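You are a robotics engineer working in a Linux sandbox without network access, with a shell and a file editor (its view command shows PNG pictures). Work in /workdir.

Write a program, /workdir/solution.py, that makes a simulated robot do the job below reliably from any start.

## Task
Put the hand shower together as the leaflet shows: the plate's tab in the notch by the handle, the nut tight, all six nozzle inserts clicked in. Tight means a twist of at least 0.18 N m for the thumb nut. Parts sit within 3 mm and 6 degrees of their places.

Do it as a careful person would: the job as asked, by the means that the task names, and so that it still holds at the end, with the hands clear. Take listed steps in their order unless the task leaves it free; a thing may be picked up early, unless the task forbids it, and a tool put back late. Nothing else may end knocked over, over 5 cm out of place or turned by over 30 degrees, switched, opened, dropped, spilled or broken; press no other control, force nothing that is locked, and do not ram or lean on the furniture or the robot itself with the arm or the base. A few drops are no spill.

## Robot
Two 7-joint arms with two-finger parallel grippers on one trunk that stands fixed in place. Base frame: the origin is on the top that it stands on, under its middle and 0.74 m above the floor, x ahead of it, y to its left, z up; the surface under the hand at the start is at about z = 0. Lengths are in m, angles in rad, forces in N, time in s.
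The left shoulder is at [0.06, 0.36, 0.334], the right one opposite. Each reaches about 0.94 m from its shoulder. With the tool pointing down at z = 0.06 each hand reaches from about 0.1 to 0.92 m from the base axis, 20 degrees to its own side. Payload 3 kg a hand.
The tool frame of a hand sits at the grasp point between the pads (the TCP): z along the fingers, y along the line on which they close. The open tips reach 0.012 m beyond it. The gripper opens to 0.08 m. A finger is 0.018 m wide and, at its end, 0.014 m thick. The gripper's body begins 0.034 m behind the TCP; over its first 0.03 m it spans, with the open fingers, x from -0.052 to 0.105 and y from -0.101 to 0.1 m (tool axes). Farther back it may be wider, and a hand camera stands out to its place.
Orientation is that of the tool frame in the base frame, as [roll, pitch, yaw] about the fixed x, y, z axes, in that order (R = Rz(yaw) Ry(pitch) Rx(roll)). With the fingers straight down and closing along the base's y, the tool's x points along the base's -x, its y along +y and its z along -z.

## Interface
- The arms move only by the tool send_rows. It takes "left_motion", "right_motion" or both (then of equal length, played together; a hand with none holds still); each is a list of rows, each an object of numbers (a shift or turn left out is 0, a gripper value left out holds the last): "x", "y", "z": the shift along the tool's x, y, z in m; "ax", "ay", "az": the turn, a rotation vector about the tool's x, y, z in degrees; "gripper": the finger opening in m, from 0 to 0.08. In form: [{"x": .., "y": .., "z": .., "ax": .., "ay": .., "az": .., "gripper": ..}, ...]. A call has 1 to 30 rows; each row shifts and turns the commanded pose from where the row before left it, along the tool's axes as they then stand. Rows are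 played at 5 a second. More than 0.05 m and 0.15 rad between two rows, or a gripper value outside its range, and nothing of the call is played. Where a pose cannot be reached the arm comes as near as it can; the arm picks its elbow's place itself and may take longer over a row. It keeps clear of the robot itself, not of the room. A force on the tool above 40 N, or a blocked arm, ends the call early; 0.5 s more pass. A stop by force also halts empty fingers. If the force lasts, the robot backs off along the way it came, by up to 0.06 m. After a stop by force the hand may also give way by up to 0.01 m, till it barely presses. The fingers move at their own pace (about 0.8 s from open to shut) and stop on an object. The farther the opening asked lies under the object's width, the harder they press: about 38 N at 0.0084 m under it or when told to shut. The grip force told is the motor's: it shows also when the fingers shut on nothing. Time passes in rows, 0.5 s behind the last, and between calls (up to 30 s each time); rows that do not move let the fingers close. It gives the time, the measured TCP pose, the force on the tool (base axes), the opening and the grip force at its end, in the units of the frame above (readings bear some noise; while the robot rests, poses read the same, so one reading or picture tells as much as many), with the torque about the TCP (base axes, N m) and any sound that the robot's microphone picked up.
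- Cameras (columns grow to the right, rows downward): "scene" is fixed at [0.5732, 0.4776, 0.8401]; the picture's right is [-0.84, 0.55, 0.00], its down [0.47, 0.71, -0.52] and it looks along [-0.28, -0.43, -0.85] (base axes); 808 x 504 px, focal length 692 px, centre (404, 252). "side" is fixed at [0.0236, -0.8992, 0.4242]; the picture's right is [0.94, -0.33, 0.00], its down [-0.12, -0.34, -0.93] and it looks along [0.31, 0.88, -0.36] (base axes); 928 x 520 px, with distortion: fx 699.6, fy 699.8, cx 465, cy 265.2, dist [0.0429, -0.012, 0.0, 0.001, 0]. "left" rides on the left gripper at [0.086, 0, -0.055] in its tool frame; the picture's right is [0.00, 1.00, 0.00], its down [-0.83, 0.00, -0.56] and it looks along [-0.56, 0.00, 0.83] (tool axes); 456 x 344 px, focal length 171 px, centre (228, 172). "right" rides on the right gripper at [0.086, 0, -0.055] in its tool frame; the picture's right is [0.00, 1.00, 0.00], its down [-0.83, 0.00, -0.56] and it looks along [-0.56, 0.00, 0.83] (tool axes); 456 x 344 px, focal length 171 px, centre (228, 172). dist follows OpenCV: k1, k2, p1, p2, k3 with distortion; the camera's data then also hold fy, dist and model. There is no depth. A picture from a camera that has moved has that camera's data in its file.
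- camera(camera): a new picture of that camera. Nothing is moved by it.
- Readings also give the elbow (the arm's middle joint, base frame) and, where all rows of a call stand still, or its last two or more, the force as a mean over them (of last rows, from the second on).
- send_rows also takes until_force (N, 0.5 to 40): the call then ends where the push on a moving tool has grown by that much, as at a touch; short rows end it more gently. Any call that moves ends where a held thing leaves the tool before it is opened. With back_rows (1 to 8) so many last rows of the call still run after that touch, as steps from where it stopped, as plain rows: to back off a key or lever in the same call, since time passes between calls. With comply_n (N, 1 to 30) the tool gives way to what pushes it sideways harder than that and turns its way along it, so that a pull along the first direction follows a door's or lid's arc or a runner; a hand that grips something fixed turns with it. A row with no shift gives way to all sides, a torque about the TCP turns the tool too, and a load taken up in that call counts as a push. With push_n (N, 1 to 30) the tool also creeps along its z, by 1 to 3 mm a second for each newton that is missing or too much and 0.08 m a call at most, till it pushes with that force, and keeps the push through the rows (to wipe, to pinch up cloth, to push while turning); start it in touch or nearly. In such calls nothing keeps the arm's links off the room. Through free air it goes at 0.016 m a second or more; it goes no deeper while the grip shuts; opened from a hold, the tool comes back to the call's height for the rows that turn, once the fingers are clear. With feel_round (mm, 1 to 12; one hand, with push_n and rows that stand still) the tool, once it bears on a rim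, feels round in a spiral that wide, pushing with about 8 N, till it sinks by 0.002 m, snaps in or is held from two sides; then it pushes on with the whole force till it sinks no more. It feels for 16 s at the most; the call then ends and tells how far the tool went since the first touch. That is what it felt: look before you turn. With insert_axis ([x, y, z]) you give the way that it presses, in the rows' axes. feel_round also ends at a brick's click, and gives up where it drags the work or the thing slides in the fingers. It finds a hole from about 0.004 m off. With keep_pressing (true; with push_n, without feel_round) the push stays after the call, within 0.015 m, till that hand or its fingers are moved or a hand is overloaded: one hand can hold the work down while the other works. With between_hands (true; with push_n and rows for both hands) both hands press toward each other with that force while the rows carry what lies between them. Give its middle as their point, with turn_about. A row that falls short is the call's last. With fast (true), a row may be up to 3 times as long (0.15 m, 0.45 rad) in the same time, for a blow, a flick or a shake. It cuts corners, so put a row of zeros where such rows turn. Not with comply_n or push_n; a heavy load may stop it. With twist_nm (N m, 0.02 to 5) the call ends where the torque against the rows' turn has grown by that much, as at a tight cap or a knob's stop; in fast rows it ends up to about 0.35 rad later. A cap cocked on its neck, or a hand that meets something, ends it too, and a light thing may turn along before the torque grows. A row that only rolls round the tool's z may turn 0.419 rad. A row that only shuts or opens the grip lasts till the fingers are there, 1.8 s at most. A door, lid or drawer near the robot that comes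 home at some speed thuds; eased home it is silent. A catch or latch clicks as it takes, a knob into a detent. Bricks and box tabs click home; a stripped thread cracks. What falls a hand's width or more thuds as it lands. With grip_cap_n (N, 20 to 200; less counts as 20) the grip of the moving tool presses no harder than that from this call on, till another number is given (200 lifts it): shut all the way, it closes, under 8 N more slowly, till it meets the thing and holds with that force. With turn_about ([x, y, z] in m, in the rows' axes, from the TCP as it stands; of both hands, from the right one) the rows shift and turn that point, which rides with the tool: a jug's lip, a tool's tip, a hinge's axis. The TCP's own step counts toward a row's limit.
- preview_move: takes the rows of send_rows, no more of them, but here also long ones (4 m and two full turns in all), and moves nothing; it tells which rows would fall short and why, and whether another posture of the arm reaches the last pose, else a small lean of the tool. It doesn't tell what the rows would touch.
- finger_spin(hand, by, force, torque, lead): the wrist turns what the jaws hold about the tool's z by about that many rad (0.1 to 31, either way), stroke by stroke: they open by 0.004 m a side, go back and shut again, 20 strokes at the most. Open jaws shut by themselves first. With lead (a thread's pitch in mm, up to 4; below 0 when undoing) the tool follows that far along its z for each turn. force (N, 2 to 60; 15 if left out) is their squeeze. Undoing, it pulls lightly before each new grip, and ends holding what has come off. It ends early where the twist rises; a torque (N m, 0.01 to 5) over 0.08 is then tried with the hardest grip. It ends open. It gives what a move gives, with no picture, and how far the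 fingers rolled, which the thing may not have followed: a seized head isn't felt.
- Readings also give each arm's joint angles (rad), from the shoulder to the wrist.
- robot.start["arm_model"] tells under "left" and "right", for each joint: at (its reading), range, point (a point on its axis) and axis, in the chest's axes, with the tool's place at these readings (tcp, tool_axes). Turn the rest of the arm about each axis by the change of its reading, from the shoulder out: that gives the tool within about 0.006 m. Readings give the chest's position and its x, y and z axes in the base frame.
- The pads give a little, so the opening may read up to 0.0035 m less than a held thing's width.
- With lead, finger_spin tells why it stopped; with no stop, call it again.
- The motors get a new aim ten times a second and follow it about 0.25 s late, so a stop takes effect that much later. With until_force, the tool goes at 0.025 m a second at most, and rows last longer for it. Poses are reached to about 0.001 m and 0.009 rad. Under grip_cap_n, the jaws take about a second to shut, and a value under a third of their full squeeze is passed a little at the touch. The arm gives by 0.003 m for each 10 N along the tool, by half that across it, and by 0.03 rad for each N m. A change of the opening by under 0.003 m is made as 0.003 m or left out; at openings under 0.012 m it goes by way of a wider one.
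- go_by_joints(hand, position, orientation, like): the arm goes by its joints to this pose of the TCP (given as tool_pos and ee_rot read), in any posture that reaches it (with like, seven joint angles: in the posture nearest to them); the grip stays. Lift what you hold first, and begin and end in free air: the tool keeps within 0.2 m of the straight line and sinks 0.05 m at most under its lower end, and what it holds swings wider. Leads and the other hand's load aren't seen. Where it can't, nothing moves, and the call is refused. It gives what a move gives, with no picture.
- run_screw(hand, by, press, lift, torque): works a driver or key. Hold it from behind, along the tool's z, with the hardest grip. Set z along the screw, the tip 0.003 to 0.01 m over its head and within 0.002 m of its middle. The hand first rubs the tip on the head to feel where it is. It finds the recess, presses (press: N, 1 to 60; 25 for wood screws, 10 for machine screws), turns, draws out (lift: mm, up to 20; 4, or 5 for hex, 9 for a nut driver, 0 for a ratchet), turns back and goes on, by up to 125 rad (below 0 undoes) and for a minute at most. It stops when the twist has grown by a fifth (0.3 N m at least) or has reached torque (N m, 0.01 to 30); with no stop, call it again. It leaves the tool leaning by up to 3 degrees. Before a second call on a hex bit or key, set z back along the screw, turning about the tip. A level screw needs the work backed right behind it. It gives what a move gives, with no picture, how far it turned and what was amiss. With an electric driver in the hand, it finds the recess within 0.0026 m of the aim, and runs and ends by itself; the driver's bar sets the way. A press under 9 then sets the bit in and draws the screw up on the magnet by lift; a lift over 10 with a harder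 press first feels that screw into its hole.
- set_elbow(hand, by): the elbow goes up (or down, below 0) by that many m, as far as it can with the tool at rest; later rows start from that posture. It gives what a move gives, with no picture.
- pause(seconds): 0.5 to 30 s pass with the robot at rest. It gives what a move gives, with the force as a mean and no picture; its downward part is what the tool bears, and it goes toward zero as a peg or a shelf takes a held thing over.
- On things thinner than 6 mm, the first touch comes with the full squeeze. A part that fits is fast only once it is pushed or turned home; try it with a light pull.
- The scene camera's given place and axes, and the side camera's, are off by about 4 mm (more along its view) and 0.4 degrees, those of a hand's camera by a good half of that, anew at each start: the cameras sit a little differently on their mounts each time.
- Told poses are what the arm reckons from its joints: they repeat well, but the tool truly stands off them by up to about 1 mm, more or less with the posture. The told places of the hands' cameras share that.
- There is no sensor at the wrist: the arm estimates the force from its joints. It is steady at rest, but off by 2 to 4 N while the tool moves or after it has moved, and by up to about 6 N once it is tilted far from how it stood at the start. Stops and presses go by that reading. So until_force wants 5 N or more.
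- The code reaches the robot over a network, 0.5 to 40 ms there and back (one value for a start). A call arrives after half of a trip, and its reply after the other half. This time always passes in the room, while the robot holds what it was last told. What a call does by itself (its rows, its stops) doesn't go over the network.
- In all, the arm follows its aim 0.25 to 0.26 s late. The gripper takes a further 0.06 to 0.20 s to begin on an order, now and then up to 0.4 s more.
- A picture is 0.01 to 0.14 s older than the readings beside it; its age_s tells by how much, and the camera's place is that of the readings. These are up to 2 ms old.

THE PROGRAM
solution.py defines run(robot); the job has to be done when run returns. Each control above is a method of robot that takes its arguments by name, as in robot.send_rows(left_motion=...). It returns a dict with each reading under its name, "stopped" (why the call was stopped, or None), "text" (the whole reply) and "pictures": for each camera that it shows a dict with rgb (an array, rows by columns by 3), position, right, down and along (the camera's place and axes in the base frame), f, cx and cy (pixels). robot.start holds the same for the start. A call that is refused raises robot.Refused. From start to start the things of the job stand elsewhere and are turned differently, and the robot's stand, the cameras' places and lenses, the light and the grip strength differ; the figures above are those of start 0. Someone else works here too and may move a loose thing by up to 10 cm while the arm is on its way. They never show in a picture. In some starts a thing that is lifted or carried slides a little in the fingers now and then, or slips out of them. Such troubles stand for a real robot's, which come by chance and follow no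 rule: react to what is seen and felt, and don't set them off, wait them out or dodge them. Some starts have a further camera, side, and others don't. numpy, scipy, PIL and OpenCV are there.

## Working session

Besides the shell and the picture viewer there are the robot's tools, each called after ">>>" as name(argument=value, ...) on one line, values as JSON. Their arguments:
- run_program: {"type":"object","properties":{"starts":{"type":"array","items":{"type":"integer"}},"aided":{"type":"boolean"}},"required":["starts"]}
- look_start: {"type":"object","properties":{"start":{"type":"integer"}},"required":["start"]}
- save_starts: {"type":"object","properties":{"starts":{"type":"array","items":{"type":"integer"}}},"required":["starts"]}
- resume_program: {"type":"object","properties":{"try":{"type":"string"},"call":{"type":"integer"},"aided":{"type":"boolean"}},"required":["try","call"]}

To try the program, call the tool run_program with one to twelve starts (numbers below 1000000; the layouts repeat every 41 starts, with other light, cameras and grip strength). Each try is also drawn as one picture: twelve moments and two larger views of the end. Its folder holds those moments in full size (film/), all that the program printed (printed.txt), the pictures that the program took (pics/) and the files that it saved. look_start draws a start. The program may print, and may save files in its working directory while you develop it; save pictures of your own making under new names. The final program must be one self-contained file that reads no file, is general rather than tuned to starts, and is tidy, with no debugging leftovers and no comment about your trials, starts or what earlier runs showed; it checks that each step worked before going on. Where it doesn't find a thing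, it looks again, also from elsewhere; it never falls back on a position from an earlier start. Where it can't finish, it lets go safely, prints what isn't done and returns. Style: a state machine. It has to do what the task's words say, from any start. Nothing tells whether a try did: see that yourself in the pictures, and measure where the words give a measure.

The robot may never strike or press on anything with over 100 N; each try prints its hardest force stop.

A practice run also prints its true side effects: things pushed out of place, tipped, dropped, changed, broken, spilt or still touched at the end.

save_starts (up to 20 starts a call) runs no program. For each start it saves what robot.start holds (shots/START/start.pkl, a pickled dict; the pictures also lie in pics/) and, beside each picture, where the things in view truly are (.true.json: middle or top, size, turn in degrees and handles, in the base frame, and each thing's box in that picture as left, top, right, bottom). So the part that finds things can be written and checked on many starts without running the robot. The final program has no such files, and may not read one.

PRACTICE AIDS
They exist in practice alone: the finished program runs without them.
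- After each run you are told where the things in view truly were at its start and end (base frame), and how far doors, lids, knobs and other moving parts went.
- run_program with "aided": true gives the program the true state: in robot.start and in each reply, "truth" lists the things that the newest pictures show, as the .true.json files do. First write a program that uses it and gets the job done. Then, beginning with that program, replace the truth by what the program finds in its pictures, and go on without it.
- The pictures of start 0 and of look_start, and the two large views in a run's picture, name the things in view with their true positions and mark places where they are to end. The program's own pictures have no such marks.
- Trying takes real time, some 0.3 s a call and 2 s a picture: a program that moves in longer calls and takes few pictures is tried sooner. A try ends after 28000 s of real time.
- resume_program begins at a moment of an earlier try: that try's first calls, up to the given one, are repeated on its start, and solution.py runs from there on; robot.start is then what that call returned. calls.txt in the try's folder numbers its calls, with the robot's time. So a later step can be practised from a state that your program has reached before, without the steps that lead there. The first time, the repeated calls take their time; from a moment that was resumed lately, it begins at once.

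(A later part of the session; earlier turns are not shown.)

View /workdir/dev/m.png

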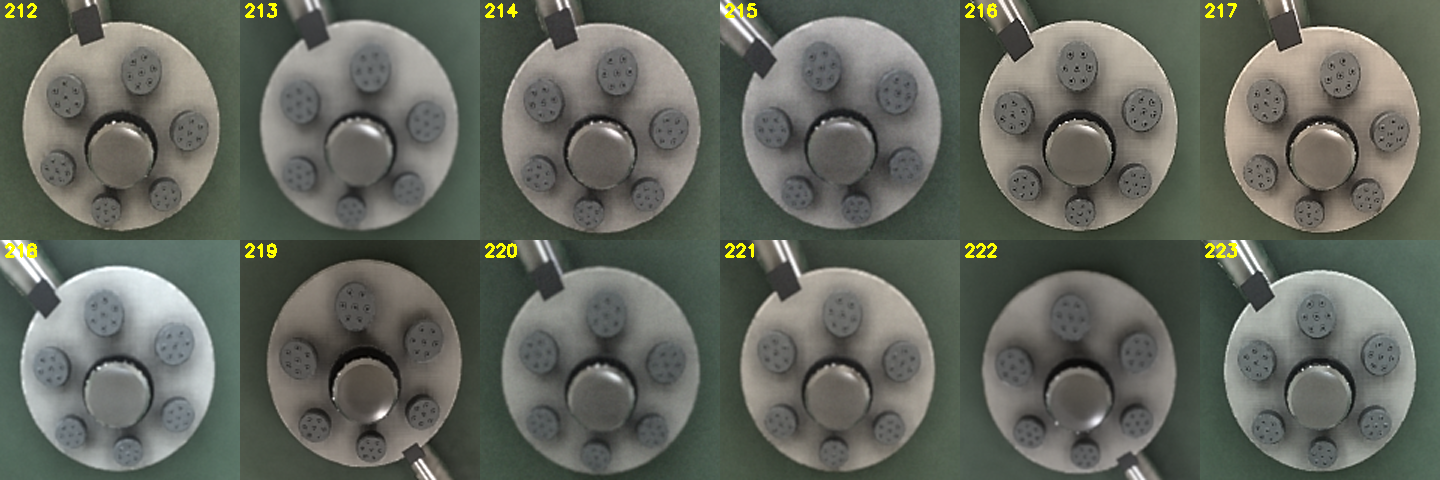

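View /workdir/runs/071_start223/film.png

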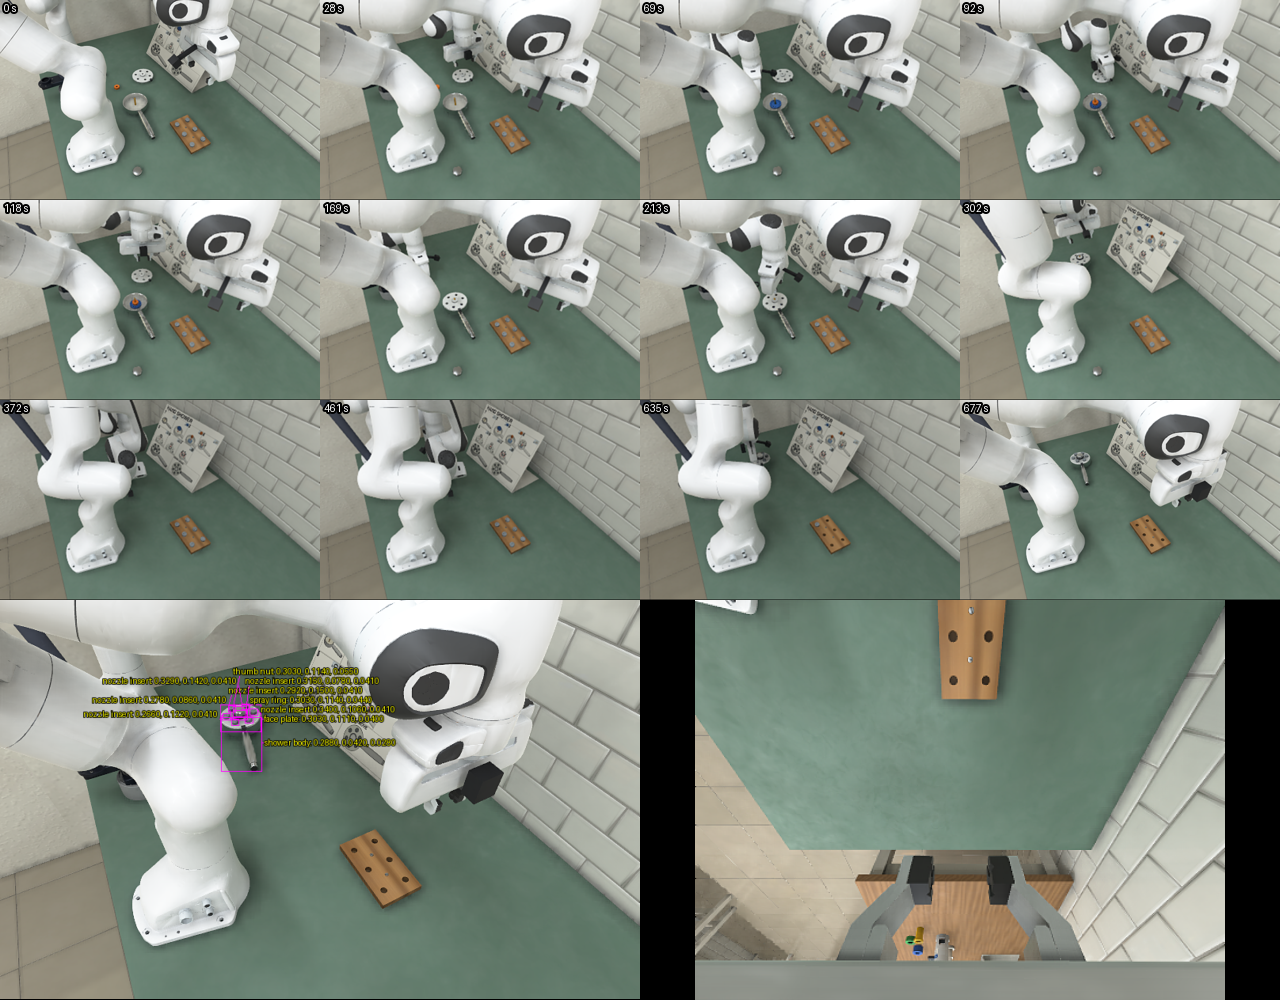

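```bash
cd /workdir && sed -n 1,470p solution.py
```

```text
"""Put the hand shower together with two arms and their hand cameras.

The left hand stacks the flow disc, rotor, face plate and spray ring on the body's stud and slides
the body to where both arms reach it. The right hand hands the thumb nut over and holds the handle
while the left screws the nut down, then clicks the six inserts in. Lengths are in m, angles in rad.
"""
import re
from collections import namedtuple
from contextlib import suppress
from dataclasses import dataclass, replace
from itertools import product

import cv2
import numpy as np
from scipy.ndimage import gaussian_filter, map_coordinates
from scipy.optimize import least_squares
from scipy.spatial.transform import Rotation

UP = np.array([0.0, 0.0, 1.0])


class Setback(Exception):
    """A step did not work; the state machine decides what to try next."""


class OutOfReach(Setback):
    """No clear posture of the arm does the move."""


# ------------------------------------------------------------------------------------ geometry

def turn(axis, angle):
    """Rotation matrices about the x (0), y (1) or z (2) axis, for one angle or an array of them."""
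    angle = np.asarray(angle, float)
    i, j = (axis + 1) % 3, (axis + 2) % 3
    matrix = np.zeros(angle.shape + (3, 3))
    matrix[..., axis, axis] = 1
    matrix[..., i, i] = matrix[..., j, j] = np.cos(angle)
    matrix[..., j, i], matrix[..., i, j] = np.sin(angle), -np.sin(angle)
    return matrix


def ray(angle):
    """Level unit vectors at these angles from the x axis."""
    angle = np.asarray(angle, float)
    return np.stack([np.cos(angle), np.sin(angle), np.zeros_like(angle)], -1)


def bearing(vector):
    return np.arctan2(vector[1], vector[0])


def wrap(angle):
    return (angle + np.pi) % (2 * np.pi) - np.pi


def at_height(point, z):
    return np.array([point[0], point[1], z])


def apart(a, b):
    """Level distance between two points."""
    return np.hypot(a[0] - b[0], a[1] - b[1])


def pointing_down(heading, lean=0.0):
    """Tool axes with the camera on the side of heading; a positive lean lifts the camera."""
    return turn(2, heading) @ np.diag([1.0, -1.0, -1.0]) @ turn(1, lean)


def heading_and_lean(axes):
    return bearing(axes[:, 0]), np.arcsin(axes[2, 0])


def raised(pose, height):
    return pose[0] + height * UP, pose[1]


def backed(pose, distance):
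    return pose[0] - distance * pose[1][:, 2], pose[1]


def between(a, b, share):
    """The pose that lies this share of the way from pose a to pose b."""
    swing = Rotation.from_matrix(a[1].T @ b[1]).as_rotvec()
    return a[0] + share * (b[0] - a[0]), a[1] @ Rotation.from_rotvec(share * swing).as_matrix()


def gap(a, b):
    """Distance and angle between two poses."""
    return np.linalg.norm(b[0] - a[0]), Rotation.from_matrix(a[1].T @ b[1]).magnitude()


class Box(namedtuple('Box', 'centre half axes', defaults=[np.eye(3)])):
    def distance(self, points):
        out = np.abs((points - self.centre) @ self.axes) - self.half
        return np.linalg.norm(np.maximum(out, 0), axis=-1) + np.minimum(out.max(-1), 0)


class Post(namedtuple('Post', 'centre radius foot top bore', defaults=[-1])):
    """An upright cylinder, hollow if it has a bore."""

    def distance(self, points):
        out = np.hypot(points[..., 0] - self.centre[0], points[..., 1] - self.centre[1])
        side = np.maximum(out - self.radius, self.bore - out)
        ends = np.maximum(self.foot - points[..., 2], points[..., 2] - self.top)
        return np.hypot(np.maximum(side, 0), np.maximum(ends, 0)) + np.minimum(np.maximum(side, ends), 0)


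# The side walls and the shelf over the table, taken as nearer than they are; the mast with its foot and clamp.
FIXTURES = [
    Box((0, 1.07, 0), (2, 0.5, 2)), Box((0, -1.4, 0), (2, 0.5, 2)), Box((0.89, 0, 1.14), (0.5, 2, 0.5)),
    Post((0, 0), 0.052, 0, 0.055), Post((0, 0), 0.035, 0, 0.13),
    Box((0, 0, 0.097), (0.083, 0.023, 0.011)),
    Box((-0.08, 0, 0.37), (0.02, 0.02, 0.28), turn(1, -0.32)),
]


# ---------------------------------------------------------------------------------- kinematics

JOINT_AXES = (2, 1, 2, 1, 2, 1, 2)
LINKS = np.array([[0, 0, 0], [0, 0, 0], [0.0825, 0, 0.316], [-0.0825, 0, 0.384], [0, 0, 0],
                  [-0.088, 0, 0], [0, 0, 0.207]])
JOINT_SIGNS = {'right': np.ones(7), 'left': np.array([-1.0, 1, -1, 1, -1, 1, -1])}
# Balls that cover the right arm, whose mirror image is the left: link, place from the link's far end, radius.
BALLS = (
    [(1, (0, y, 0), 0.062) for y in (-0.07, 0.07)] + [(1, (0, 0, z), 0.062) for z in (0.1, 0.19)]
    + [(2, (-0.06, 0, -0.05), 0.06)] + [(2, (0, y, 0), 0.06) for y in (-0.05, 0.05)]
    + [(3, (0, 0, z), 0.058) for z in (-0.29, -0.21)]
    + [(4, (0, y, -0.11), 0.045) for y in (-0.055, 0.075)] + [(4, (0, y, 0), 0.055) for y in (-0.055, 0.04, 0.085)]
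    + [(5, (0, 0, z), 0.049) for z in (-0.01, 0.04)]
    + [(6, (0, 0, -0.125), 0.046), (6, (-0.056, 0, -0.122), 0.03)]
    + [(6, (0, y, -0.066), 0.032) for y in (-0.07, -0.035, 0, 0.035, 0.07)]
    + [(6, (0, y, -0.095), 0.032) for y in (-0.07, 0.07)]
    + [(6, (0.05, 0, -0.08), 0.016), (6, (0.088, 0, -0.058), 0.019)])


def chain(shoulder, q):
    """Far ends and axes of the seven links, for postures q of shape (n, 7)."""
    end, axes, links = shoulder, np.eye(3), []
    for joint, (axis, link) in enumerate(zip(JOINT_AXES, LINKS)):
        axes = axes @ turn(axis, q[:, joint])
        end = end + axes @ link
        links.append((end, axes))
    return links


def postures(shoulder, limits, point, axes):
    """The postures that put the tool at this pose, found along a sweep of the last joint."""
    q7 = np.tile(np.arange(*limits[6], 0.02), 4)
    wrist_branch = np.repeat([1, 1, -1, -1], len(q7) // 4)
    shoulder_branch = np.repeat([1, -1, 1, -1], len(q7) // 4)
    link6 = axes @ turn(2, -q7)
    span = point - axes @ LINKS[6] - link6 @ LINKS[5] - shoulder
    upper, fore = np.linalg.norm(LINKS[2:4], axis=1)
    with np.errstate(invalid='ignore'):
        q4 = np.arccos(((span ** 2).sum(1) - upper ** 2 - fore ** 2) / (2 * upper * fore))
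        q4 += np.arcsin(LINKS[2, 0] / upper) - np.arcsin(LINKS[3, 0] / fore)
        span4 = turn(1, -q4) @ LINKS[2] + LINKS[3]
        span6 = np.einsum('nji,nj->ni', link6, span)
        q6 = np.arctan2(-span6[:, 0], span6[:, 2])
        q6 += wrist_branch * np.arccos(span4[:, 2] / np.hypot(span6[:, 0], span6[:, 2]))
        q6 = wrap(q6 - 1.5) + 1.5
        span5 = np.einsum('nij,nj->ni', turn(1, q6), span6) * np.sign(span4[:, :1])
        q5 = -np.arctan2(span5[:, 1], span5[:, 0])
        link3 = link6 @ turn(1, -q6) @ turn(2, -q5) @ turn(1, -q4)
        q2 = shoulder_branch * np.arccos(np.clip(link3[:, 2, 2], -1, 1))
        link3 = link3 * shoulder_branch[:, None, None]
        q = np.stack([np.arctan2(link3[:, 1, 2], link3[:, 0, 2]), q2,
                      np.arctan2(link3[:, 2, 1], -link3[:, 2, 0]), q4, q5, q6, q7], 1)
    return q[((q > limits[:, 0]) & (q < limits[:, 1])).all(1)]


def follow(shoulder, q, points, axes):
    """Postures near q that put the tool at the given poses, and by how much they miss them."""
    for _ in range(4):
        links = chain(shoulder, q)
        tool, tool_axes = links[-1]
        error = np.hstack([points - tool, 0.5 * np.cross(tool_axes, axes, axis=1).sum(2)])
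        jacobian = np.empty((len(q), 6, 7))
        for joint, axis in enumerate(JOINT_AXES):
            direction = links[joint][1][:, :, axis]
            jacobian[:, :3, joint] = np.cross(direction, tool - links[max(joint - 1, 0)][0])
            jacobian[:, 3:, joint] = direction
        pull = np.linalg.solve(jacobian @ jacobian.transpose(0, 2, 1) + 1e-4 * np.eye(6), error[..., None])
        q = q + (jacobian.transpose(0, 2, 1) @ pull)[..., 0]
    return q, np.linalg.norm(error, axis=1)


def divided(way, step):
    """The postures along a path, such that no joint turns by more than step from one to the next."""
    legs = [np.linspace(a, b, 2 + int(np.abs(b - a).max() / step))[1:] for a, b in zip(way, way[1:])]
    return np.concatenate([way[:1], *legs])


class Planner:
    """Chooses postures for one arm, and joint paths between them that keep clear of the room."""

    TRAVEL_FLOOR = 0.06     # between places the arm stays above all that lies on the table
    TRAVEL_GAP = 0.02
    LINK_GAP = 0.02         # the thick links keep this much farther from the table than the hand
    OWN_GAP = 0.034         # the robot keeps its wrist this far from its shoulder

    def __init__(self, hand, model):
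        self.shoulder = np.array(model['point'][1]) + 0.334 * UP
        self.mirror = np.array([1, JOINT_SIGNS[hand][0], 1])
        self.limits = np.sort(np.array(model['range']) * JOINT_SIGNS[hand][:, None], axis=1)
        self.limits[1, 0] = -1.15           # leaning farther back, the arm folds onto itself
        self.limits[6] += (0.2, -0.2)       # at the last joint's stop the elbow would swing out
        self.base = [Post(self.shoulder, 0.09, 0, 0.06), Post(self.shoulder, 0.114, 0.055, 0.1),
                     Post(self.shoulder, 0.058, 0, 0.38)]
        self.obstacles = []
        self.other_arm = np.empty((0, 3)), np.empty(0)
        self.opening = 0.08
        self.load_radius = 0.0
        self.random = np.random.default_rng(0)

    def tool_pose(self, q):
        point, axes = chain(self.shoulder, q[None])[-1]
        return point[0], axes[0]

    def balls(self, q, with_load=True):
        """Centres (n, balls, 3) and radii of the balls round the arm, its fingers and its load."""
        half = self.opening / 2
        balls = BALLS + [(6, (0, side * (half + out), z), radius) for side in (-1, 1)
                         for out, z, radius in ((0, 0.005, 0.005), (0.007, 0, 0.01), (0.016, -0.022, 0.012))]
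        if with_load and self.load_radius > 0.02:
            balls += [(6, (self.load_radius - 0.01) * ray(a), 0.01) for a in np.arange(8) * np.pi / 4]
        links = chain(self.shoulder, q)
        centres = np.stack([links[k][0] + links[k][1] @ (self.mirror * place) for k, place, _ in balls], 1)
        return centres, np.array([radius for _, _, radius in balls])

    def clearance(self, q, with_load=True):
        """For each posture, the least gap to an obstacle and the height of its lowest point."""
        centres, radii = self.balls(q, with_load)
        gaps = np.min([obstacle.distance(centres) for obstacle in self.obstacles], axis=0)
        outer = [k for k, ball in enumerate(BALLS) if ball[0] >= 4][0]
        own = [post.distance(centres[:, outer:]) for post in self.base]
        own += [np.linalg.norm(centres[:, outer:] - centres[:, [k]], axis=2) - radii[k] - self.OWN_GAP
                for k in range(3)]
        gaps[:, outer:] = np.min([gaps[:, outer:], *own], axis=0)
        for centre, radius in zip(*self.other_arm):
            gaps = np.minimum(gaps, np.linalg.norm(centres - centre, axis=2) - radius - 0.018)
        spare = self.LINK_GAP * (radii > 0.04)
        return (gaps - radii).min(1), (centres[..., 2] - radii - spare).min(1)

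    def slack(self, q):
        """How far each joint is from its nearer stop."""
        return np.minimum(q - self.limits[:, 0], self.limits[:, 1] - q)

    def strain(self, q):
        return (0.04 / np.maximum(self.slack(q), 0.005)).sum(1) + 0.3 * q[:, 2] ** 2

    def rank(self, routes, q_now):
        """{route number: (cost, first posture)} for the routes that the arm can follow.

        A route is a list of tool poses, joined by straight moves; all have equally many.
        """
        numbers, entries = [], []
        for number, route in enumerate(routes):
            q = postures(self.shoulder, self.limits, *route[0])
            q = q[(np.abs(q[:, 0]) < 2.4) & (np.abs(q[:, 2]) < 2.0)]
            for family in (q[np.abs(q[:, 4]) < 1.5], q[np.abs(q[:, 4]) >= 1.5]):
                cost = self.strain(family) + 0.3 * np.abs(family - q_now).max(1, initial=0)
                best = family[np.argsort(cost)[[k * k for k in range(16) if k * k < len(cost)]]]
                numbers += [number] * len(best)
                entries += list(best)
        if not entries:
            return {}
        numbers, entries = np.array(numbers), np.array(entries)
        q, strain = entries, self.strain(entries)
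        room, height = self.clearance(q)
        good = height > self.TRAVEL_FLOOR
        for leg in range(1, len(routes[0])):
            for share in (1 / 3, 2 / 3, 1):
                poses = [between(route[leg - 1], route[leg], share) for route in routes]
                q, miss = follow(self.shoulder, q, *(np.array(part)[numbers] for part in zip(*poses)))
                gaps, height = self.clearance(q, with_load=False)
                good &= (miss < 0.002) & (height > 0.001) & (self.slack(q).min(1) > 0.04)
                room, strain = np.minimum(room, gaps), np.maximum(strain, self.strain(q))
        good &= room > 0.001
        cost = strain + 0.3 * np.abs(entries - q_now).max(1) + 2 * np.maximum(1 - room / 0.035, 0) ** 2
        ranked = {}
        for k in np.argsort(cost):
            if good[k]:
                ranked.setdefault(numbers[k], (cost[k], entries[k]))
        return ranked

    def path(self, start, goal):
        """Postures from start to goal with clear straight joint moves between them."""
        ends = np.array([start, goal])
        end_room, end_height = self.clearance(ends)
        most_rise = max(-0.5, *(self.tool_pose(end)[1][2, 2] + 0.2 for end in ends))    # of the fingers' direction

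        def clear(a, b):
            q = np.linspace(a, b, 2 + int(np.abs(b - a).max() / 0.04))
            away = 0.03 * np.abs(q[:, None] - ends).max(2) - 0.004
            room, height = self.clearance(q)
            return ((room > np.minimum((end_room + away).min(1), self.TRAVEL_GAP))
                    & (height > np.minimum((end_height + away).min(1), self.TRAVEL_FLOOR))
                    & (chain(self.shoulder, q)[-1][1][:, 2, 2] < most_rise)).all()

        way = [start, goal] if clear(start, goal) else self.shorten(self.detour(start, goal, clear), clear)
        return self.keep_low(way, clear) if self.load_radius else way

    def detour(self, start, goal, clear):
        """Any clear path, found by growing a tree of postures from either end."""
        trees = [[[start]], [[goal]]]
        for attempt in range(1500):
            grown, other = trees[attempt % 2], trees[1 - attempt % 2]
            aim = start + self.random.uniform(-0.2, 1.2) * (goal - start) + self.random.normal(0, 0.45, 7)
            aim = np.clip(aim, self.limits[:, 0] + 0.06, self.limits[:, 1] - 0.06)
            branch = min(grown, key=lambda b: np.abs(b[-1] - aim).sum())
            tip = branch[-1] + (aim - branch[-1]) * min(1, 0.5 / np.abs(aim - branch[-1]).max())
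            if clear(branch[-1], tip):
                grown.append(branch + [tip])
                nearest = min(other, key=lambda b: np.abs(b[-1] - tip).sum())
                if clear(tip, nearest[-1]):
                    way = branch + [tip] + nearest[::-1]
                    return way[::-1] if attempt % 2 else way
        raise OutOfReach('no clear path')

    def shorten(self, way, clear):
        """Leave out the corners of a path, or pull them in, as far as it stays clear."""
        for share in (1, 0.5, 1, 0.5, 0.25, 1, 0.25):
            k = 1
            while k < len(way) - 1:
                corner = way[k] + share * ((way[k - 1] + way[k + 1]) / 2 - way[k])
                if clear(way[k - 1], corner) and clear(corner, way[k + 1]):
                    way[k:k + 1] = [] if share == 1 else [corner]
                    k -= share == 1
                k += 1
        return way

    def keep_low(self, way, clear):
        """Bend a path on which the load would swing up, so that it has not far to fall if it slips."""
        q = divided(way, 0.6)
        points, axes = chain(self.shoulder, q)[-1]
        aims = np.minimum(points, np.maximum(points[0], points[-1]))
        if (points - aims)[:, 2].max() < 0.03:
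            return way
        for share in np.linspace(0.1, 1, 10):
            bent, miss = follow(self.shoulder, q, points + share * (aims - points), axes)
            for k in range(1, len(q) - 1):
                reached = miss[k] < 0.002 and self.slack(bent[k]).min() > 0.06
                if reached and clear(q[k - 1], bent[k]) and clear(bent[k], q[k + 1]):
                    q[k] = bent[k]
        return q


# --------------------------------------------------------------------------------------- parts

Place = namedtuple('Place', 'point yaw')    # the middle of a thing's foot, and where it points
# How a dropped part lies: its middle, the height of its lowest point, its tilt and which way that goes.
Lie = namedtuple('Lie', 'score middle floor tilt yaw')
# Points of a thing, or of its surroundings, that all have one look.
Mark = namedtuple('Mark', 'look points')
# A round outline with more of a colour inside than outside. Its radius and height are given for
# the side away from the camera, and for the side toward it if they differ there.
Edge = namedtuple('Edge', 'colour far near centre', defaults=[None, np.zeros(3)])
# Marks are the same all round, and the first lies on the thing itself; pointers tell its yaw.
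Shape = namedtuple('Shape', 'marks edges pointers', defaults=[()])

LIGHT, PLAIN, BLUE = np.array([[0.7, 0.7, 0.7], [3.7, -7.4, 3.7], [-1.4, 0, 1.4]])


@dataclass(eq=False)
class Part:
    name: str
    radius: float
    height: float
    width: float    # between the fingers
    hold: float     # height of the grasp point over the part's foot
    entry: float    # height of the foot where the part first meets the head
    seat: float     # height of the foot once the part is fitted
    look: str
    rims: np.ndarray    # points on its outline, from where the fingers take it if it has been dropped
    shape: Shape
    fitted: list = None     # its marks once it is fitted, where the shape's first won't do
    rests: tuple = (0, 90)  # the tilts, in degrees, at which it tends to lie and which its outline tells apart
    by_rim: float = 0.0     # how far it is told by the contrast along its first rim, rather than by its look


def circle(radius, z, centre=0.0, count=24):
    return centre + radius * ray(np.arange(count) * 2 * np.pi / count) + z * UP


def rims(*circles):
    return np.concatenate([circle(radius, z, count=16) for radius, z in circles])


def plate_shape(top, empty_holes, *pointers):
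    """The face plate with its top at this height, and inserts in all but the empty holes."""
    holes = HOLE_CIRCLE * ray(HOLE_ANGLES)
    edges = [Edge(-LIGHT, (0.006, top), centre=hole) if number in empty_holes
             else Edge(-LIGHT, (0.01, top + 0.009), (0.01, top), hole) for number, hole in enumerate(holes)]
    return Shape([Mark('white', circle(0.052, top)), Mark('table', circle(0.064, top - 0.003))],
                 [Edge(LIGHT, (0.0558, top), (0.0558, top - 0.002)), *edges],
                 [Mark('spot', circle(0.002, top, holes[:, None], 4).reshape(-1, 3)),
                  Mark('white', HOLE_CIRCLE * ray(HOLE_ANGLES + np.pi / 6) + top * UP),
                  Mark('dark', circle(0.002, top, 0.058 * ray(0), 6)), *pointers])


HOLE_ANGLES = np.radians([30, 90, 150, 210, 270, 330])
HOLE_CIRCLE = 0.038
HANDLE_WIDTH = 0.026
HANDLE = Mark('not table', np.linspace((0.07, 0, 0.024), (0.12, 0, 0.024), 12))
STUD = Mark('warm', circle(0.0015, 0.056))
BODY_SHAPE = Shape([Mark('not table', circle(0.051, 0.035)), Mark('table', circle(0.062, 0.035)),
                    Mark('warm', np.linspace((0, 0, 0.035), (0, 0, 0.056), 4)), Mark('not warm', circle(0.04, 0.0125))],
                   [Edge(PLAIN, (0.0563, 0.034)), Edge(-LIGHT, (0.0043, 0.0125), centre=0.042 * ray(0))],
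                   [HANDLE])
LEAFLET_MARKS = [Mark('not table', np.linspace((0.01, -0.2, 0.02), (0.01, 0.2, 0.02), 21)),
                 Mark('table', np.linspace((-0.012, -0.2, 0), (-0.012, 0.2, 0), 21))] + [
    Mark(look, np.linspace((0.005, side * y, 0.01), (0.03, side * y, 0.057), 4))
    for side in (-1, 1) for look, y in (('not table', 0.198), ('table', 0.222))]

DISC = Part(
    'flow disc', 0.027, 0.009, 0.053, 0.0143, 0.057, 0.012, 'blue', rims((0.0265, 0.004), (0.0265, -0.004)),
    Shape([Mark('blue', circle(0.0245, 0.009)), Mark('blue', circle(0.012, 0.009)),
           Mark('table', circle(0.034, 0.005))],
          [Edge(BLUE + 0.5 * LIGHT, (0.027, 0.008))]))
ROTOR = Part(
    'rotor', 0.014, 0.012, 0.027, 0.0143, 0.057, 0.021, 'orange', rims((0.0134, 0.0055), (0.0134, -0.0055)),
    Shape([Mark('orange', circle(0.0105, 0.012)), Mark('table', circle(0.022, 0.006))],
          [Edge(-BLUE, (0.0138, 0.012), (0.0138, 0.001))]))
PLATE = Part(
    'face plate', 0.058, 0.019, 0.028, 0.0235, 0.057, 0.030, 'white',
    rims((0.055, -0.006), (0.024, -0.006), (0.012, 0.003), (0.03, -0.016)),
    plate_shape(0.01, range(6)), plate_shape(0.01, range(6)).pointers, (0, 22, 40), 0.5)
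RING = Part(
    'spray ring', 0.0203, 0.008, 0.040, 0.0143, 0.057, 0.040, 'dark', rims((0.0195, 0.0035), (0.0195, -0.0035)),
    Shape([Mark('dark', circle(0.0175, 0.006)), Mark('table', circle(0.006, 0.004)),
           Mark('table', circle(0.028, 0.004))],
          [Edge(PLAIN, (0.0203, 0.008), (0.0203, 0)), Edge(-PLAIN, (0.0148, 0), (0.0148, 0.008))]),
    [Mark('dark', circle(0.0175, 0.006)), Mark('not dark', circle(0.0115, 0.009))])
NUT = Part(
    'thumb nut', 0.017, 0.012, 0.033, 0.0143, 0.058, 0.049, 'thing', rims((0.0172, 0.0045), (0.008, -0.0055)),
    Shape([Mark('grey', circle(0.007, 0.012)), Mark('grey', circle(0.012, 0.012)), Mark('table', circle(0.024, 0.008))],
          [Edge(LIGHT + 0.5 * PLAIN, (0.0151, 0.0115), (0.0166, 0.009))]),
    [Mark('not warm', circle(0.002, 0.008))])
INSERT = Part(
    'nozzle insert', 0.01, 0.017, 0.0185, 0.0217, 0.042, 0.032, 'slate',
    rims((0.0096, 0.004), (0.0096, -0.004), (0.0056, -0.012)),
    Shape([Mark('grey', circle(0.003, 0.017)), Mark('grey', circle(0.007, 0.015)), Mark('warm', circle(0.017, 0.01))],
          [Edge(BLUE, (0.0098, 0.017), (0.0098, 0.009))]),
    [Mark('spot', circle(0.008, 0.016))], (0, 60, 90, 180))
INSERT_FOOT = 0.006     # as the inserts stand in their board
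# On the plate, the nut has no look of its own; only the rim of its top shows.
NUT_ON_PLATE = replace(NUT, rims=rims((0.016, 0.004), (0.012, -0.0055)), rests=(0, 15, 30), by_rim=1.0)


def blob(part):
    """A loose description of a part, however it lies on the table."""
    core = np.concatenate([circle(share * part.radius, 0.01) for share in ((0.85,) if part is RING else (0.3, 0.7))])
    return Shape([Mark(part.look, core), Mark(f'not {part.look}', circle(part.radius + 0.013, 0.008))], [])


def posts(part, foot):
    """Cylinders that enclose an upright part."""
    steps = [(part.radius, 0.01), (part.width / 2, part.height)] if part is PLATE else [(part.radius, part.height)]
    return [Post(foot, radius, 0, foot[2] + height) for radius, height in steps]


def far_solids(foot):
    """The leaning leaflet with this foot, and the wall behind it; till it is found, all that they might take up."""
    point, yaw = foot or Place(np.array([0.41, -0.12, 0]), 0.0)
    axes = turn(2, yaw) @ turn(1, 0.484)
    wall = np.clip(point[0] + 0.2, 0.62, 0.71)
    return [Box(point + axes @ (0.1, 0, 0.15), (0.1, 0.23 if foot else 0.42, 0.152), axes),
```

```bash
cd /workdir && sed -n 470,880p solution.py
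```

```text
    return [Box(point + axes @ (0.1, 0, 0.15), (0.1, 0.23 if foot else 0.42, 0.152), axes),
            Box((wall + 0.5, 0, 0), (0.5, 2, 2))]


# -------------------------------------------------------------------------------------- vision

CAMERA = np.array([0.086, 0, -0.055])       # in the tool frame
FINGER_ROW, PLATE_ROW = 208, 120            # the fingers, or a held plate, hide the picture from here down
GOOD_MATCH = 0.55


def ramp(values, none, full):
    return np.clip((values - none) / (full - none), 0, 1)


def grid(centre, reach, step):
    """Level points up to reach from the centre."""
    steps = np.arange(-reach, reach + step / 2, step)
    offsets = np.stack(np.meshgrid(steps, steps, [0]), -1).reshape(-1, 3)
    return centre + offsets[np.linalg.norm(offsets, axis=1) < reach + step / 2]


class View:
    """A hand camera's picture, with its colours taken relative to the table's."""

    def __init__(self, picture, mount, load=None):
        self.picture, self.mount = picture, mount
        self.last_row = PLATE_ROW if load is PLATE else FINGER_ROW
        rgb = picture['rgb'].astype(np.float32) + 6
        red, green, blue = np.log(cv2.GaussianBlur(rgb, (0, 0), 0.8)).transpose(2, 0, 1)
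        tints = np.stack([(red + green + blue) / 3, green - (red + blue) / 2, blue - red], -1)
        greenest = np.percentile(tints[:FINGER_ROW, :, 1], 90)
        table = np.median(tints[np.abs(tints[..., 1] - greenest) < 0.05], axis=0)
        self.light, greener, bluer = (tints - table).transpose(2, 0, 1)
        neutral = table - (0, 0.135, 0.07)
        self.rgb = rgb / np.exp(neutral @ [[1, 1, 1], [-1 / 3, 2 / 3, -1 / 3], [-1 / 2, 0, 1 / 2]])
        glaring = rgb.min(-1) > 230     # such pixels have lost the camera's colour cast
        self.rgb[glaring] = self.rgb[glaring].mean(-1, keepdims=True)
        untinted = ramp(np.abs(bluer), 0.45, 0.25)
        plain = ramp(greener, -0.04, -0.09)
        darker = cv2.morphologyEx(self.light, cv2.MORPH_BLACKHAT, np.ones((41, 41)))
        warm, thing = ramp(bluer, -0.2, -0.4), plain * untinted
        by_wood = cv2.dilate(warm, np.ones((5, 5)))     # wood tints what is next to it
        cool = np.maximum(ramp(bluer, -0.06, -0.03), by_wood)
        self.looks = {'table': (1 - plain) * untinted, 'spot': ramp(darker, 0.1, 0.25), 'thing': thing,
                      'blue': ramp(bluer, 0.2, 0.5), 'warm': warm, 'orange': ramp(bluer, -0.5, -0.9),
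                      'white': thing * ramp(self.light, 0.05, 0.3), 'grey': thing * ramp(self.light, -0.4, -0.2),
                      'slate': thing * cool * ramp(self.light, 0.5, 0.3),
                      'dark': ramp(greener, -0.02, -0.07) * ramp(self.light, 0.35, 0.1)}
        self.looks.update({f'not {name}': 1 - look for name, look in self.looks.items()})

    def project(self, points, mount=None):
        """Pixel columns and rows of points in the base frame."""
        picture, mount = self.picture, self.mount if mount is None else mount
        told_axes = np.array([picture['right'], picture['down'], picture['along']]).T
        seen = ((points - picture['position']) @ told_axes - mount[:3]) @ Rotation.from_rotvec(mount[3:]).as_matrix()
        centre = np.array([picture['cx'], picture['cy']]) - 0.5
        return centre + picture['f'] * seen[..., :2] / np.maximum(seen[..., 2:], 1e-3)

    def shows(self, pixels):
        return ((pixels > 0) & (pixels < (self.rgb.shape[1] - 1, self.last_row))).all(-1)

    def share(self, look, pixels, unseen=0.4):
        """The share of these pixels that has this look."""
        shown = self.shows(pixels)
        columns, rows = np.moveaxis(np.where(shown[..., None], pixels + 0.5, 0).astype(int), -1, 0)
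        return np.where(shown, self.looks[look][rows, columns], unseen).mean(-1)

    def match(self, marks, points, yaws=0.0, unseen=0.4):
        """How well each mark is met (0 to 1) by a thing at these points and yaws."""
        axes = turn(2, -np.asarray(yaws))
        return np.array([self.share(look, self.project(points[..., None, :] + spots @ axes), unseen)
                         for look, spots in marks])

    def fill(self, look, rims):
        """How well a thing with these rims fills a patch of this look (0 to 1), and leaves none of it over."""
        pixels, outward = self.project(rims), circle(1, 0, count=12)[:, :2]
        outermost = np.take_along_axis(pixels, (outward @ np.swapaxes(pixels, -1, -2)).argmax(-1)[..., None], -2)
        return 0.55 * self.share(look, pixels) + 0.45 * self.share(f'not {look}', outermost + 1.3 * outward)

    def light_at(self, pixels):
        return map_coordinates(self.light, np.moveaxis(pixels, -1, 0)[::-1], order=1, mode='nearest')

    def contrast(self, rim):
        """How much of a rim runs along a step in brightness (0 to 1)."""
        pixels = self.project(rim)
        outward = pixels - pixels.mean(-2, keepdims=True)
        outward *= 1.5 / np.maximum(np.linalg.norm(outward, axis=-1, keepdims=True), 1e-3)
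        return ramp(np.abs(self.light_at(pixels + outward) - self.light_at(pixels - outward)), 0.02, 0.12).mean(-1)

    def pit(self, point):
        """By how much a face is darker at this point than anywhere round about, as it is at a hole."""
        middle, about = (self.light_at(self.project(circle(radius, 0, point))) for radius in (0.002, 0.009))
        return about.min() - np.median(middle)

    def find(self, shape, points, most=1, yaw=None):
        """(score, place) for the best matches among these points. A known yaw stands in for unseen pointers."""
        scores, found = self.match(shape.marks, points), []
        merit = scores.min(0) + scores.mean(0)
        swings, unseen = (np.arange(-180, 180), 0.4) if yaw is None else (np.arange(-25, 26), 0.9)
        for _ in range(most + 2):
            best = np.argmax(merit)
            if merit[best] < 2 * GOOD_MATCH:
                break
            merit[np.linalg.norm(points - points[best], axis=1) < 0.025] = 0
            centred = [edge for edge in shape.edges if not edge.centre.any()]
            place = self.refine(centred, Place(points[best], yaw or 0.0))
            if place and shape.pointers:
                yaws = (yaw or 0.0) + np.radians(swings)
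                pointing = gaussian_filter(self.match(shape.pointers, place.point, yaws, unseen).mean(0), 2)
                place = self.refine(shape.edges, Place(place.point, yaws[np.argmax(pointing - 1e-4 * np.abs(swings))]))
            if place:
                score = min([*self.match(shape.marks, *place), *self.match(shape.pointers, *place, unseen)])
                found.append((score, place))
        return sorted([match for match in found if match[0] > GOOD_MATCH], key=lambda match: -match[0])[:most]

    def outline(self, edges, place, window):
        """Trace edges to a fraction of a pixel, up to window pixels from where place puts them.

        Gives their points in the thing's frame, the pixels at which they show, and the normals there.
        """
        point, axes = place.point, turn(2, place.yaw)
        steps = np.arange(-window - 2, window + 2.01, 0.1)
        traces = []
        for colour, far, near, centre in edges:
            outward = circle(1, 0, count=int(np.clip(far[0] * 3000, 16, 96)))
            facing = outward @ ((self.picture['position'] - point) @ axes - centre) > far[0]
            radius, z = np.where(facing[:, None], near or far, far).T[:, :, None]
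            rim = centre + radius * outward + z * UP
            pixels = self.project(point + rim @ axes.T)
            along = self.project(point + (rim + 1e-4 * np.cross(UP, outward)) @ axes.T) - pixels
            normals = along[:, ::-1] * (-1, 1) / np.linalg.norm(along, axis=1, keepdims=True)
            lines = pixels[:, None] + steps[:, None] * normals[:, None]
            profiles = map_coordinates(self.rgb @ colour, lines.T[::-1], order=1, mode='nearest').T
            fall = -10 * gaussian_filter(profiles, (0.7, 7), order=(0, 1), mode=('wrap', 'nearest'))[:, 20:-20]
            best = fall.argmax(1)
            sharp = (fall.max(1) > 0.06) & (best > 0) & (best < fall.shape[1] - 1) & self.shows(pixels)
            traces.append((rim[sharp], (pixels + steps[20 + best, None] * normals)[sharp], normals[sharp]))
        return [np.concatenate(part) for part in zip(*traces)]

    def misses(self, outline, place, mount=None):
        """By how many pixels a thing at this place misses a traced outline."""
        rim, pixels, normals = outline
        return ((self.project(place.point + rim @ turn(2, -place.yaw), mount) - pixels) * normals).sum(1)

    def refine(self, edges, place):
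        """The place that fits these edges best, or None where too little of them shows."""
        scale = self.picture['f'] / np.linalg.norm(place.point - self.picture['position'])
        for window in (max(3, 0.008 * scale), 3, 2.5) if edges else ():
            outline, start = self.outline(edges, place, window), place
            if len(outline[0]) < 12:
                return None
            change = least_squares(lambda x: np.append(self.misses(outline, nudged(start, x)), 0.1 * x),
                                   np.zeros(3), loss='soft_l1', f_scale=0.15 * window).x
            place = nudged(start, change)
        return place


def nudged(place, change):
    """A place shifted by so many mm along x and y, and turned by so many degrees."""
    return Place(place.point + (change[0] / 1000, change[1] / 1000, 0), place.yaw + np.radians(change[2]))


def sight(view, shape, guess, reach):
    """The place of a thing that is up to reach from where it is thought to be, or None."""
    found = view.find(shape, grid(guess.point, reach, 0.002), yaw=guess.yaw)
    return found[0][1] if found else None


def scan(views, shape, foot=0.0, most=1, keep_off=()):
    """The places of such things anywhere in these views, the clearest first."""
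    found = []
    for view in views:
        points = grid(at_height(view.picture['position'], foot), 0.33, 0.003)
        for obstacle in keep_off:
            points = points[obstacle.distance(points) > 0.006]
        found += view.find(shape, points, most)
    places = []
    for _, place in sorted(found, key=lambda match: -match[0]):
        if all(apart(place.point, other.point) > 0.025 for other in places):
            places.append(place)
    return places[:most]


def how_it_lies(views, part, near, reach, solids, keep_off):
    """How a dropped part lies up to reach from a point, such that it fills its outline in all views
    and rests on the table or the solids. Many guesses are drawn, and new ones ever closer round the best.
    """
    random = np.random.default_rng(0)
    rests = np.radians(part.rests)
    steepest = rests[-1]
    guesses = random.uniform((-reach, -reach, 0, 0, -np.pi), (reach, reach, 0.065, steepest, np.pi), (30000, 5))
    for spread in np.geomspace(1, 0.03, 20):
        middles, tilts, yaws = at_height(near, 0) + guesses[:, :3], np.clip(guesses[:, 3], 0, steepest), guesses[:, 4]
        rims = middles[:, None] + part.rims @ (turn(1, -tilts) @ turn(2, -yaws))
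        gaps = np.min([rims[..., 2], *(solid.distance(rims) for solid in solids)], axis=(0, 2))
        scores = (1 - part.by_rim) * np.mean([view.fill(part.look, rims) for view in views], axis=0)
        scores += part.by_rim and part.by_rim * np.mean([view.contrast(rims[:, :16]) for view in views], axis=0)
        scores -= 30 * np.maximum(np.abs(gaps - 0.0003) - 0.0007, 0)
        scores -= np.minimum(0.2 * np.abs(tilts[:, None] - rests).min(1), 0.035)
        scores -= sum(obstacle.distance(middles) < 0 for obstacle in keep_off)
        order = np.argsort(-scores)
        kinds = np.round(4 * tilts[order] / steepest)
        guesses = np.repeat(guesses[np.concatenate([order[kinds == kind][:40] for kind in range(5)])], 15, axis=0)
        guesses += spread * random.normal(0, (0.005, 0.005, 0.005, 0.4, 0.4), guesses.shape)
    return Lie(*(values[order[0]] for values in (scores, middles, rims[..., 2].min(1), tilts, yaws)))


def find_board(inserts):
    """The board in which these inserts stand in two rows."""
    centre, (along, across), angle = cv2.minAreaRect(np.float32([place.point[:2] for place in inserts]))
    return Box(at_height(centre, 0), (0.082, 0.046, 0.014), turn(2, np.radians(angle + 90 * (along < across))))


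def find_leaflet(views):
    """The middle of the leaflet's foot, which faces the robot from the far side of the table."""
    x, y, yaws = np.mgrid[0.38:0.62:0.008, -0.45:0.25:0.012, -0.3:0.31:0.05].reshape(3, -1)
    points = np.stack([x, y, 0 * x], 1)
    scores = sum(view.match(LEAFLET_MARKS, points, yaws) - 0.4 for view in views)
    best = np.argmax(scores[:2].sum(0) + 0.3 * scores[2:].sum(0))
    return Place(points[best], yaws[best]) if scores[:2, best].min() > 0.4 else None


def fit_mount(views, shape, places):
    """How the camera sits off its told place, from views of one thing; and that thing's place."""
    usual, start = np.array([0.0023, 0.0023, 0.005, 0.0044, 0.0044, 0.0044]), places[0]
    guess = np.append(views[-1].mount / usual, np.zeros(3))

    def misses(x):
        return np.concatenate([0.5 * x[:6]] + [view.misses(outline, nudged(start, x[6:]), usual * x[:6])
                                               for view, outline in zip(views, outlines)])

    for window in (4, 2, 1.5):
        outlines = [view.outline(shape.edges, place, window) for view, place in zip(views, places)]
        guess = least_squares(misses, guess, loss='soft_l1', f_scale=0.3).x
        places = [nudged(start, guess[6:])] * len(views)
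        for view in views:
            view.mount = usual * guess[:6]
    if np.median(np.abs(misses(guess))) > 0.5:
        raise Setback('the views do not agree')
    return usual * guess[:6], places[0]


# ---------------------------------------------------------------------------------------- arms


def clear_of(pose):
    """The point in free air from which the tool comes down to this pose."""
    point = backed(pose, min(0.075, (0.09 - pose[0][2]) / -pose[1][2, 2]))[0]
    return at_height(point, max(point[2], 0.083))


class Arm:
    """One arm with its gripper and camera. Both arms share the newest readings."""

    def __init__(self, robot, hand, readings):
        self.robot, self.hand, self.readings = robot, hand, readings
        self.planner = Planner(hand, robot.start['arm_model'][hand])
        self.mount = np.zeros(6)    # how the camera sits off its told place
        self.gripping = False       # whether the fingers were last told to shut
        self.load = None            # the part between the fingers
        self.entry_lean = 0.0       # how the hand leant before it came down to its work
        self.clicked = False        # whether the last sound was a catch snapping in

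    @property
    def pose(self):
        axes = Rotation.from_euler('xyz', self.readings[f'{self.hand}_ee_rot']).as_matrix()
        return np.array(self.readings[f'{self.hand}_tool_pos']), axes

    @property
    def q(self):
        return np.array(self.readings[f'{self.hand}_joint angles']) * JOINT_SIGNS[self.hand]

    @property
    def width(self):
        return self.readings[f'{self.hand}_width']

    @property
    def is_down(self):
        return self.pose[0][2] < 0.08

    def call(self, control, **arguments):
        """Use a control of the robot, and notice if the load has left the fingers meanwhile."""
        try:
            reply = getattr(self.robot, control)(**arguments)
        except self.robot.Refused as refusal:
            raise OutOfReach(str(refusal)) from refusal
        self.readings.update(reply)
        for sound in re.findall('snap|pop', ' '.join(re.findall('heard:.*', reply['text']))):
            self.clicked = sound == 'snap'
        load = self.load
        if load and (self.width < load.width - 0.006 or 'left the tool' in (reply['stopped'] or '')):
            self.open(load.width + 0.01)    # or they would shut on whatever is between them now
            raise Setback(f'the {load.name} left the fingers')
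        return reply

    def play(self, rows, **options):
        for first in range(0, len(rows), 30):
            reply = self.call('send_rows', **{f'{self.hand}_motion': rows[first:first + 30]}, **options)
            if reply['stopped']:
                break
        return reply

    def rows_to(self, poses, step=0.03):
        rows, here = [], self.pose
        for pose in poses:
            start, (distance, angle) = here, gap(here, pose)
            count = int(max(distance / step, angle / 0.12)) + 1
            for k in range(count):
                there = between(start, pose, (k + 1) / count)
                shift = (there[0] - here[0]) @ here[1]
                swing = Rotation.from_matrix(here[1].T @ there[1]).as_rotvec(degrees=True)
                rows.append(dict(zip(('x', 'y', 'z', 'ax', 'ay', 'az'), map(float, [*shift, *swing]))))
                here = there
        return rows

    def reaches(self, poses):
        """Whether the robot itself finds these straight moves in reach."""
        reply = self.robot.preview_move(**{f'{self.hand}_motion': self.rows_to(poses, 0.05)[:30]})
        return 'every row is in reach' in reply['text']

    def move(self, pose, within=0.002, by_way_of=()):
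        """Go straight through free air, and correct what is left of the way."""
        for way in ([*by_way_of, pose], [pose], [pose]):
            reply = self.play(self.rows_to(way))
            if reply['stopped']:
                raise Setback(reply['stopped'])
            distance, angle = gap(self.pose, pose)
            if distance < within and angle < 0.02:
                return
        if distance > 0.003 or angle > 0.04:
            raise OutOfReach(f'the {self.hand} arm fell short')

    def feel(self, pose, force=10, step=0.004):
        """Go straight and slowly till the tool is there or meets something; true if it met."""
        return bool(self.play(self.rows_to([pose], step), until_force=force)['stopped'])

    def press(self, force):
        """Push on along the tool, slowly, till the push has grown by this much."""
        self.play([{'z': 0.001}] * 18, until_force=force)

    def stops_to(self, q):
        """The postures by which to go to posture q, clear of the room."""
        return list(divided(self.planner.path(self.q, q), 1.2)[1:])

    def travel(self, pose, q):
        """Go to a pose in posture q. Where the robot takes up another posture on the way, plan anew."""
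        stops, changes = self.stops_to(q), 0
        while stops:
            if changes > 6:
                raise OutOfReach(f'the {self.hand} arm does not follow its path')
            point, axes = pose if len(stops) == 1 else self.planner.tool_pose(stops[0])
            try:
                reply = self.call('go_by_joints', hand=self.hand, position=point.tolist(),
                                  orientation=Rotation.from_matrix(axes).as_euler('xyz').tolist(),
                                  like=(stops[0] * JOINT_SIGNS[self.hand]).tolist())
            except OutOfReach:
                stops, changes = [(self.q + stops[0]) / 2, *stops], changes + 1
                continue
            if reply['stopped']:
                raise Setback(reply['stopped'])
            if np.abs(self.q - stops.pop(0)).max() > 0.1 and stops:
                stops, changes = self.stops_to(q), changes + 1
        self.entry_lean = heading_and_lean(pose[1])[1]

    def draw_back(self):
        """Bring the hand into free air. It keeps its load, but nothing else that it grips."""
        if self.gripping and not self.load:
            self.open(self.width + 0.01)
        if self.is_down:
            clear = clear_of(self.pose), pointing_down(heading_and_lean(self.pose[1])[0], self.entry_lean)
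            self.move(clear, 0.005, by_way_of=[backed(self.pose, 0.4 * gap(self.pose, clear)[0])])

    def lift(self):
        """Bring the load into free air, slowly at first so that it doesn't tilt against its holder."""
        self.play(self.rows_to([backed(self.pose, 0.012)], 0.002))
        self.draw_back()

    def let_go(self):
        self.load = None
        self.draw_back()

    def open(self, opening, then=()):
        """Open the fingers, and go on with these rows."""
        needed = then or self.gripping or abs(self.width - opening) > 0.002
        self.gripping, self.load = False, None
        if needed:
            self.play([{'gripper': min(opening, 0.08)}, *then])

    def shut(self, width, force=40):
        """Grip a thing of this width; true if the fingers have stopped on it."""
        self.gripping = True
        self.play([{'gripper': 0.0}], grip_cap_n=force)
        return abs(self.width - width) < 0.003

    def look(self):
        picture = self.robot.camera(camera=self.hand)['pictures'][self.hand]
        return View(picture, self.mount, self.load)


# ----------------------------------------------------------------------------------------- job

HEADINGS = np.radians(np.arange(0, 360, 15))
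LEANS = np.radians([0, 10, 18, 25, 30])
TURNING_LEANS = np.radians([-25, 52])       # the farthest that the hand can lean either way on the table
WORK_SPOT = np.array([0.30, 0.11, 0.0])     # both arms reach the head and its handle here
MEETING = np.array([0.33, 0.0, 0.19])       # where a part passes from hand to hand
PARKING = {'left': np.array([0.40, 0.39, 0.33]), 'right': np.array([0.36, -0.60, 0.33])}
SURVEY_SPOTS = {'left': [(0.33, 0.28), (0.27, 0.1), (0.27, -0.07), (0.27, -0.24)],
                'right': [(0.33, 0.2), (0.29, 0.03), (0.28, -0.14), (0.33, -0.31), (0.3, -0.5)]}
OUTER_SPOTS = {'left': [(0.14, 0.14), (0.33, 0.47), (0.5, 0.37)],      # where a dropped part may roll to
```

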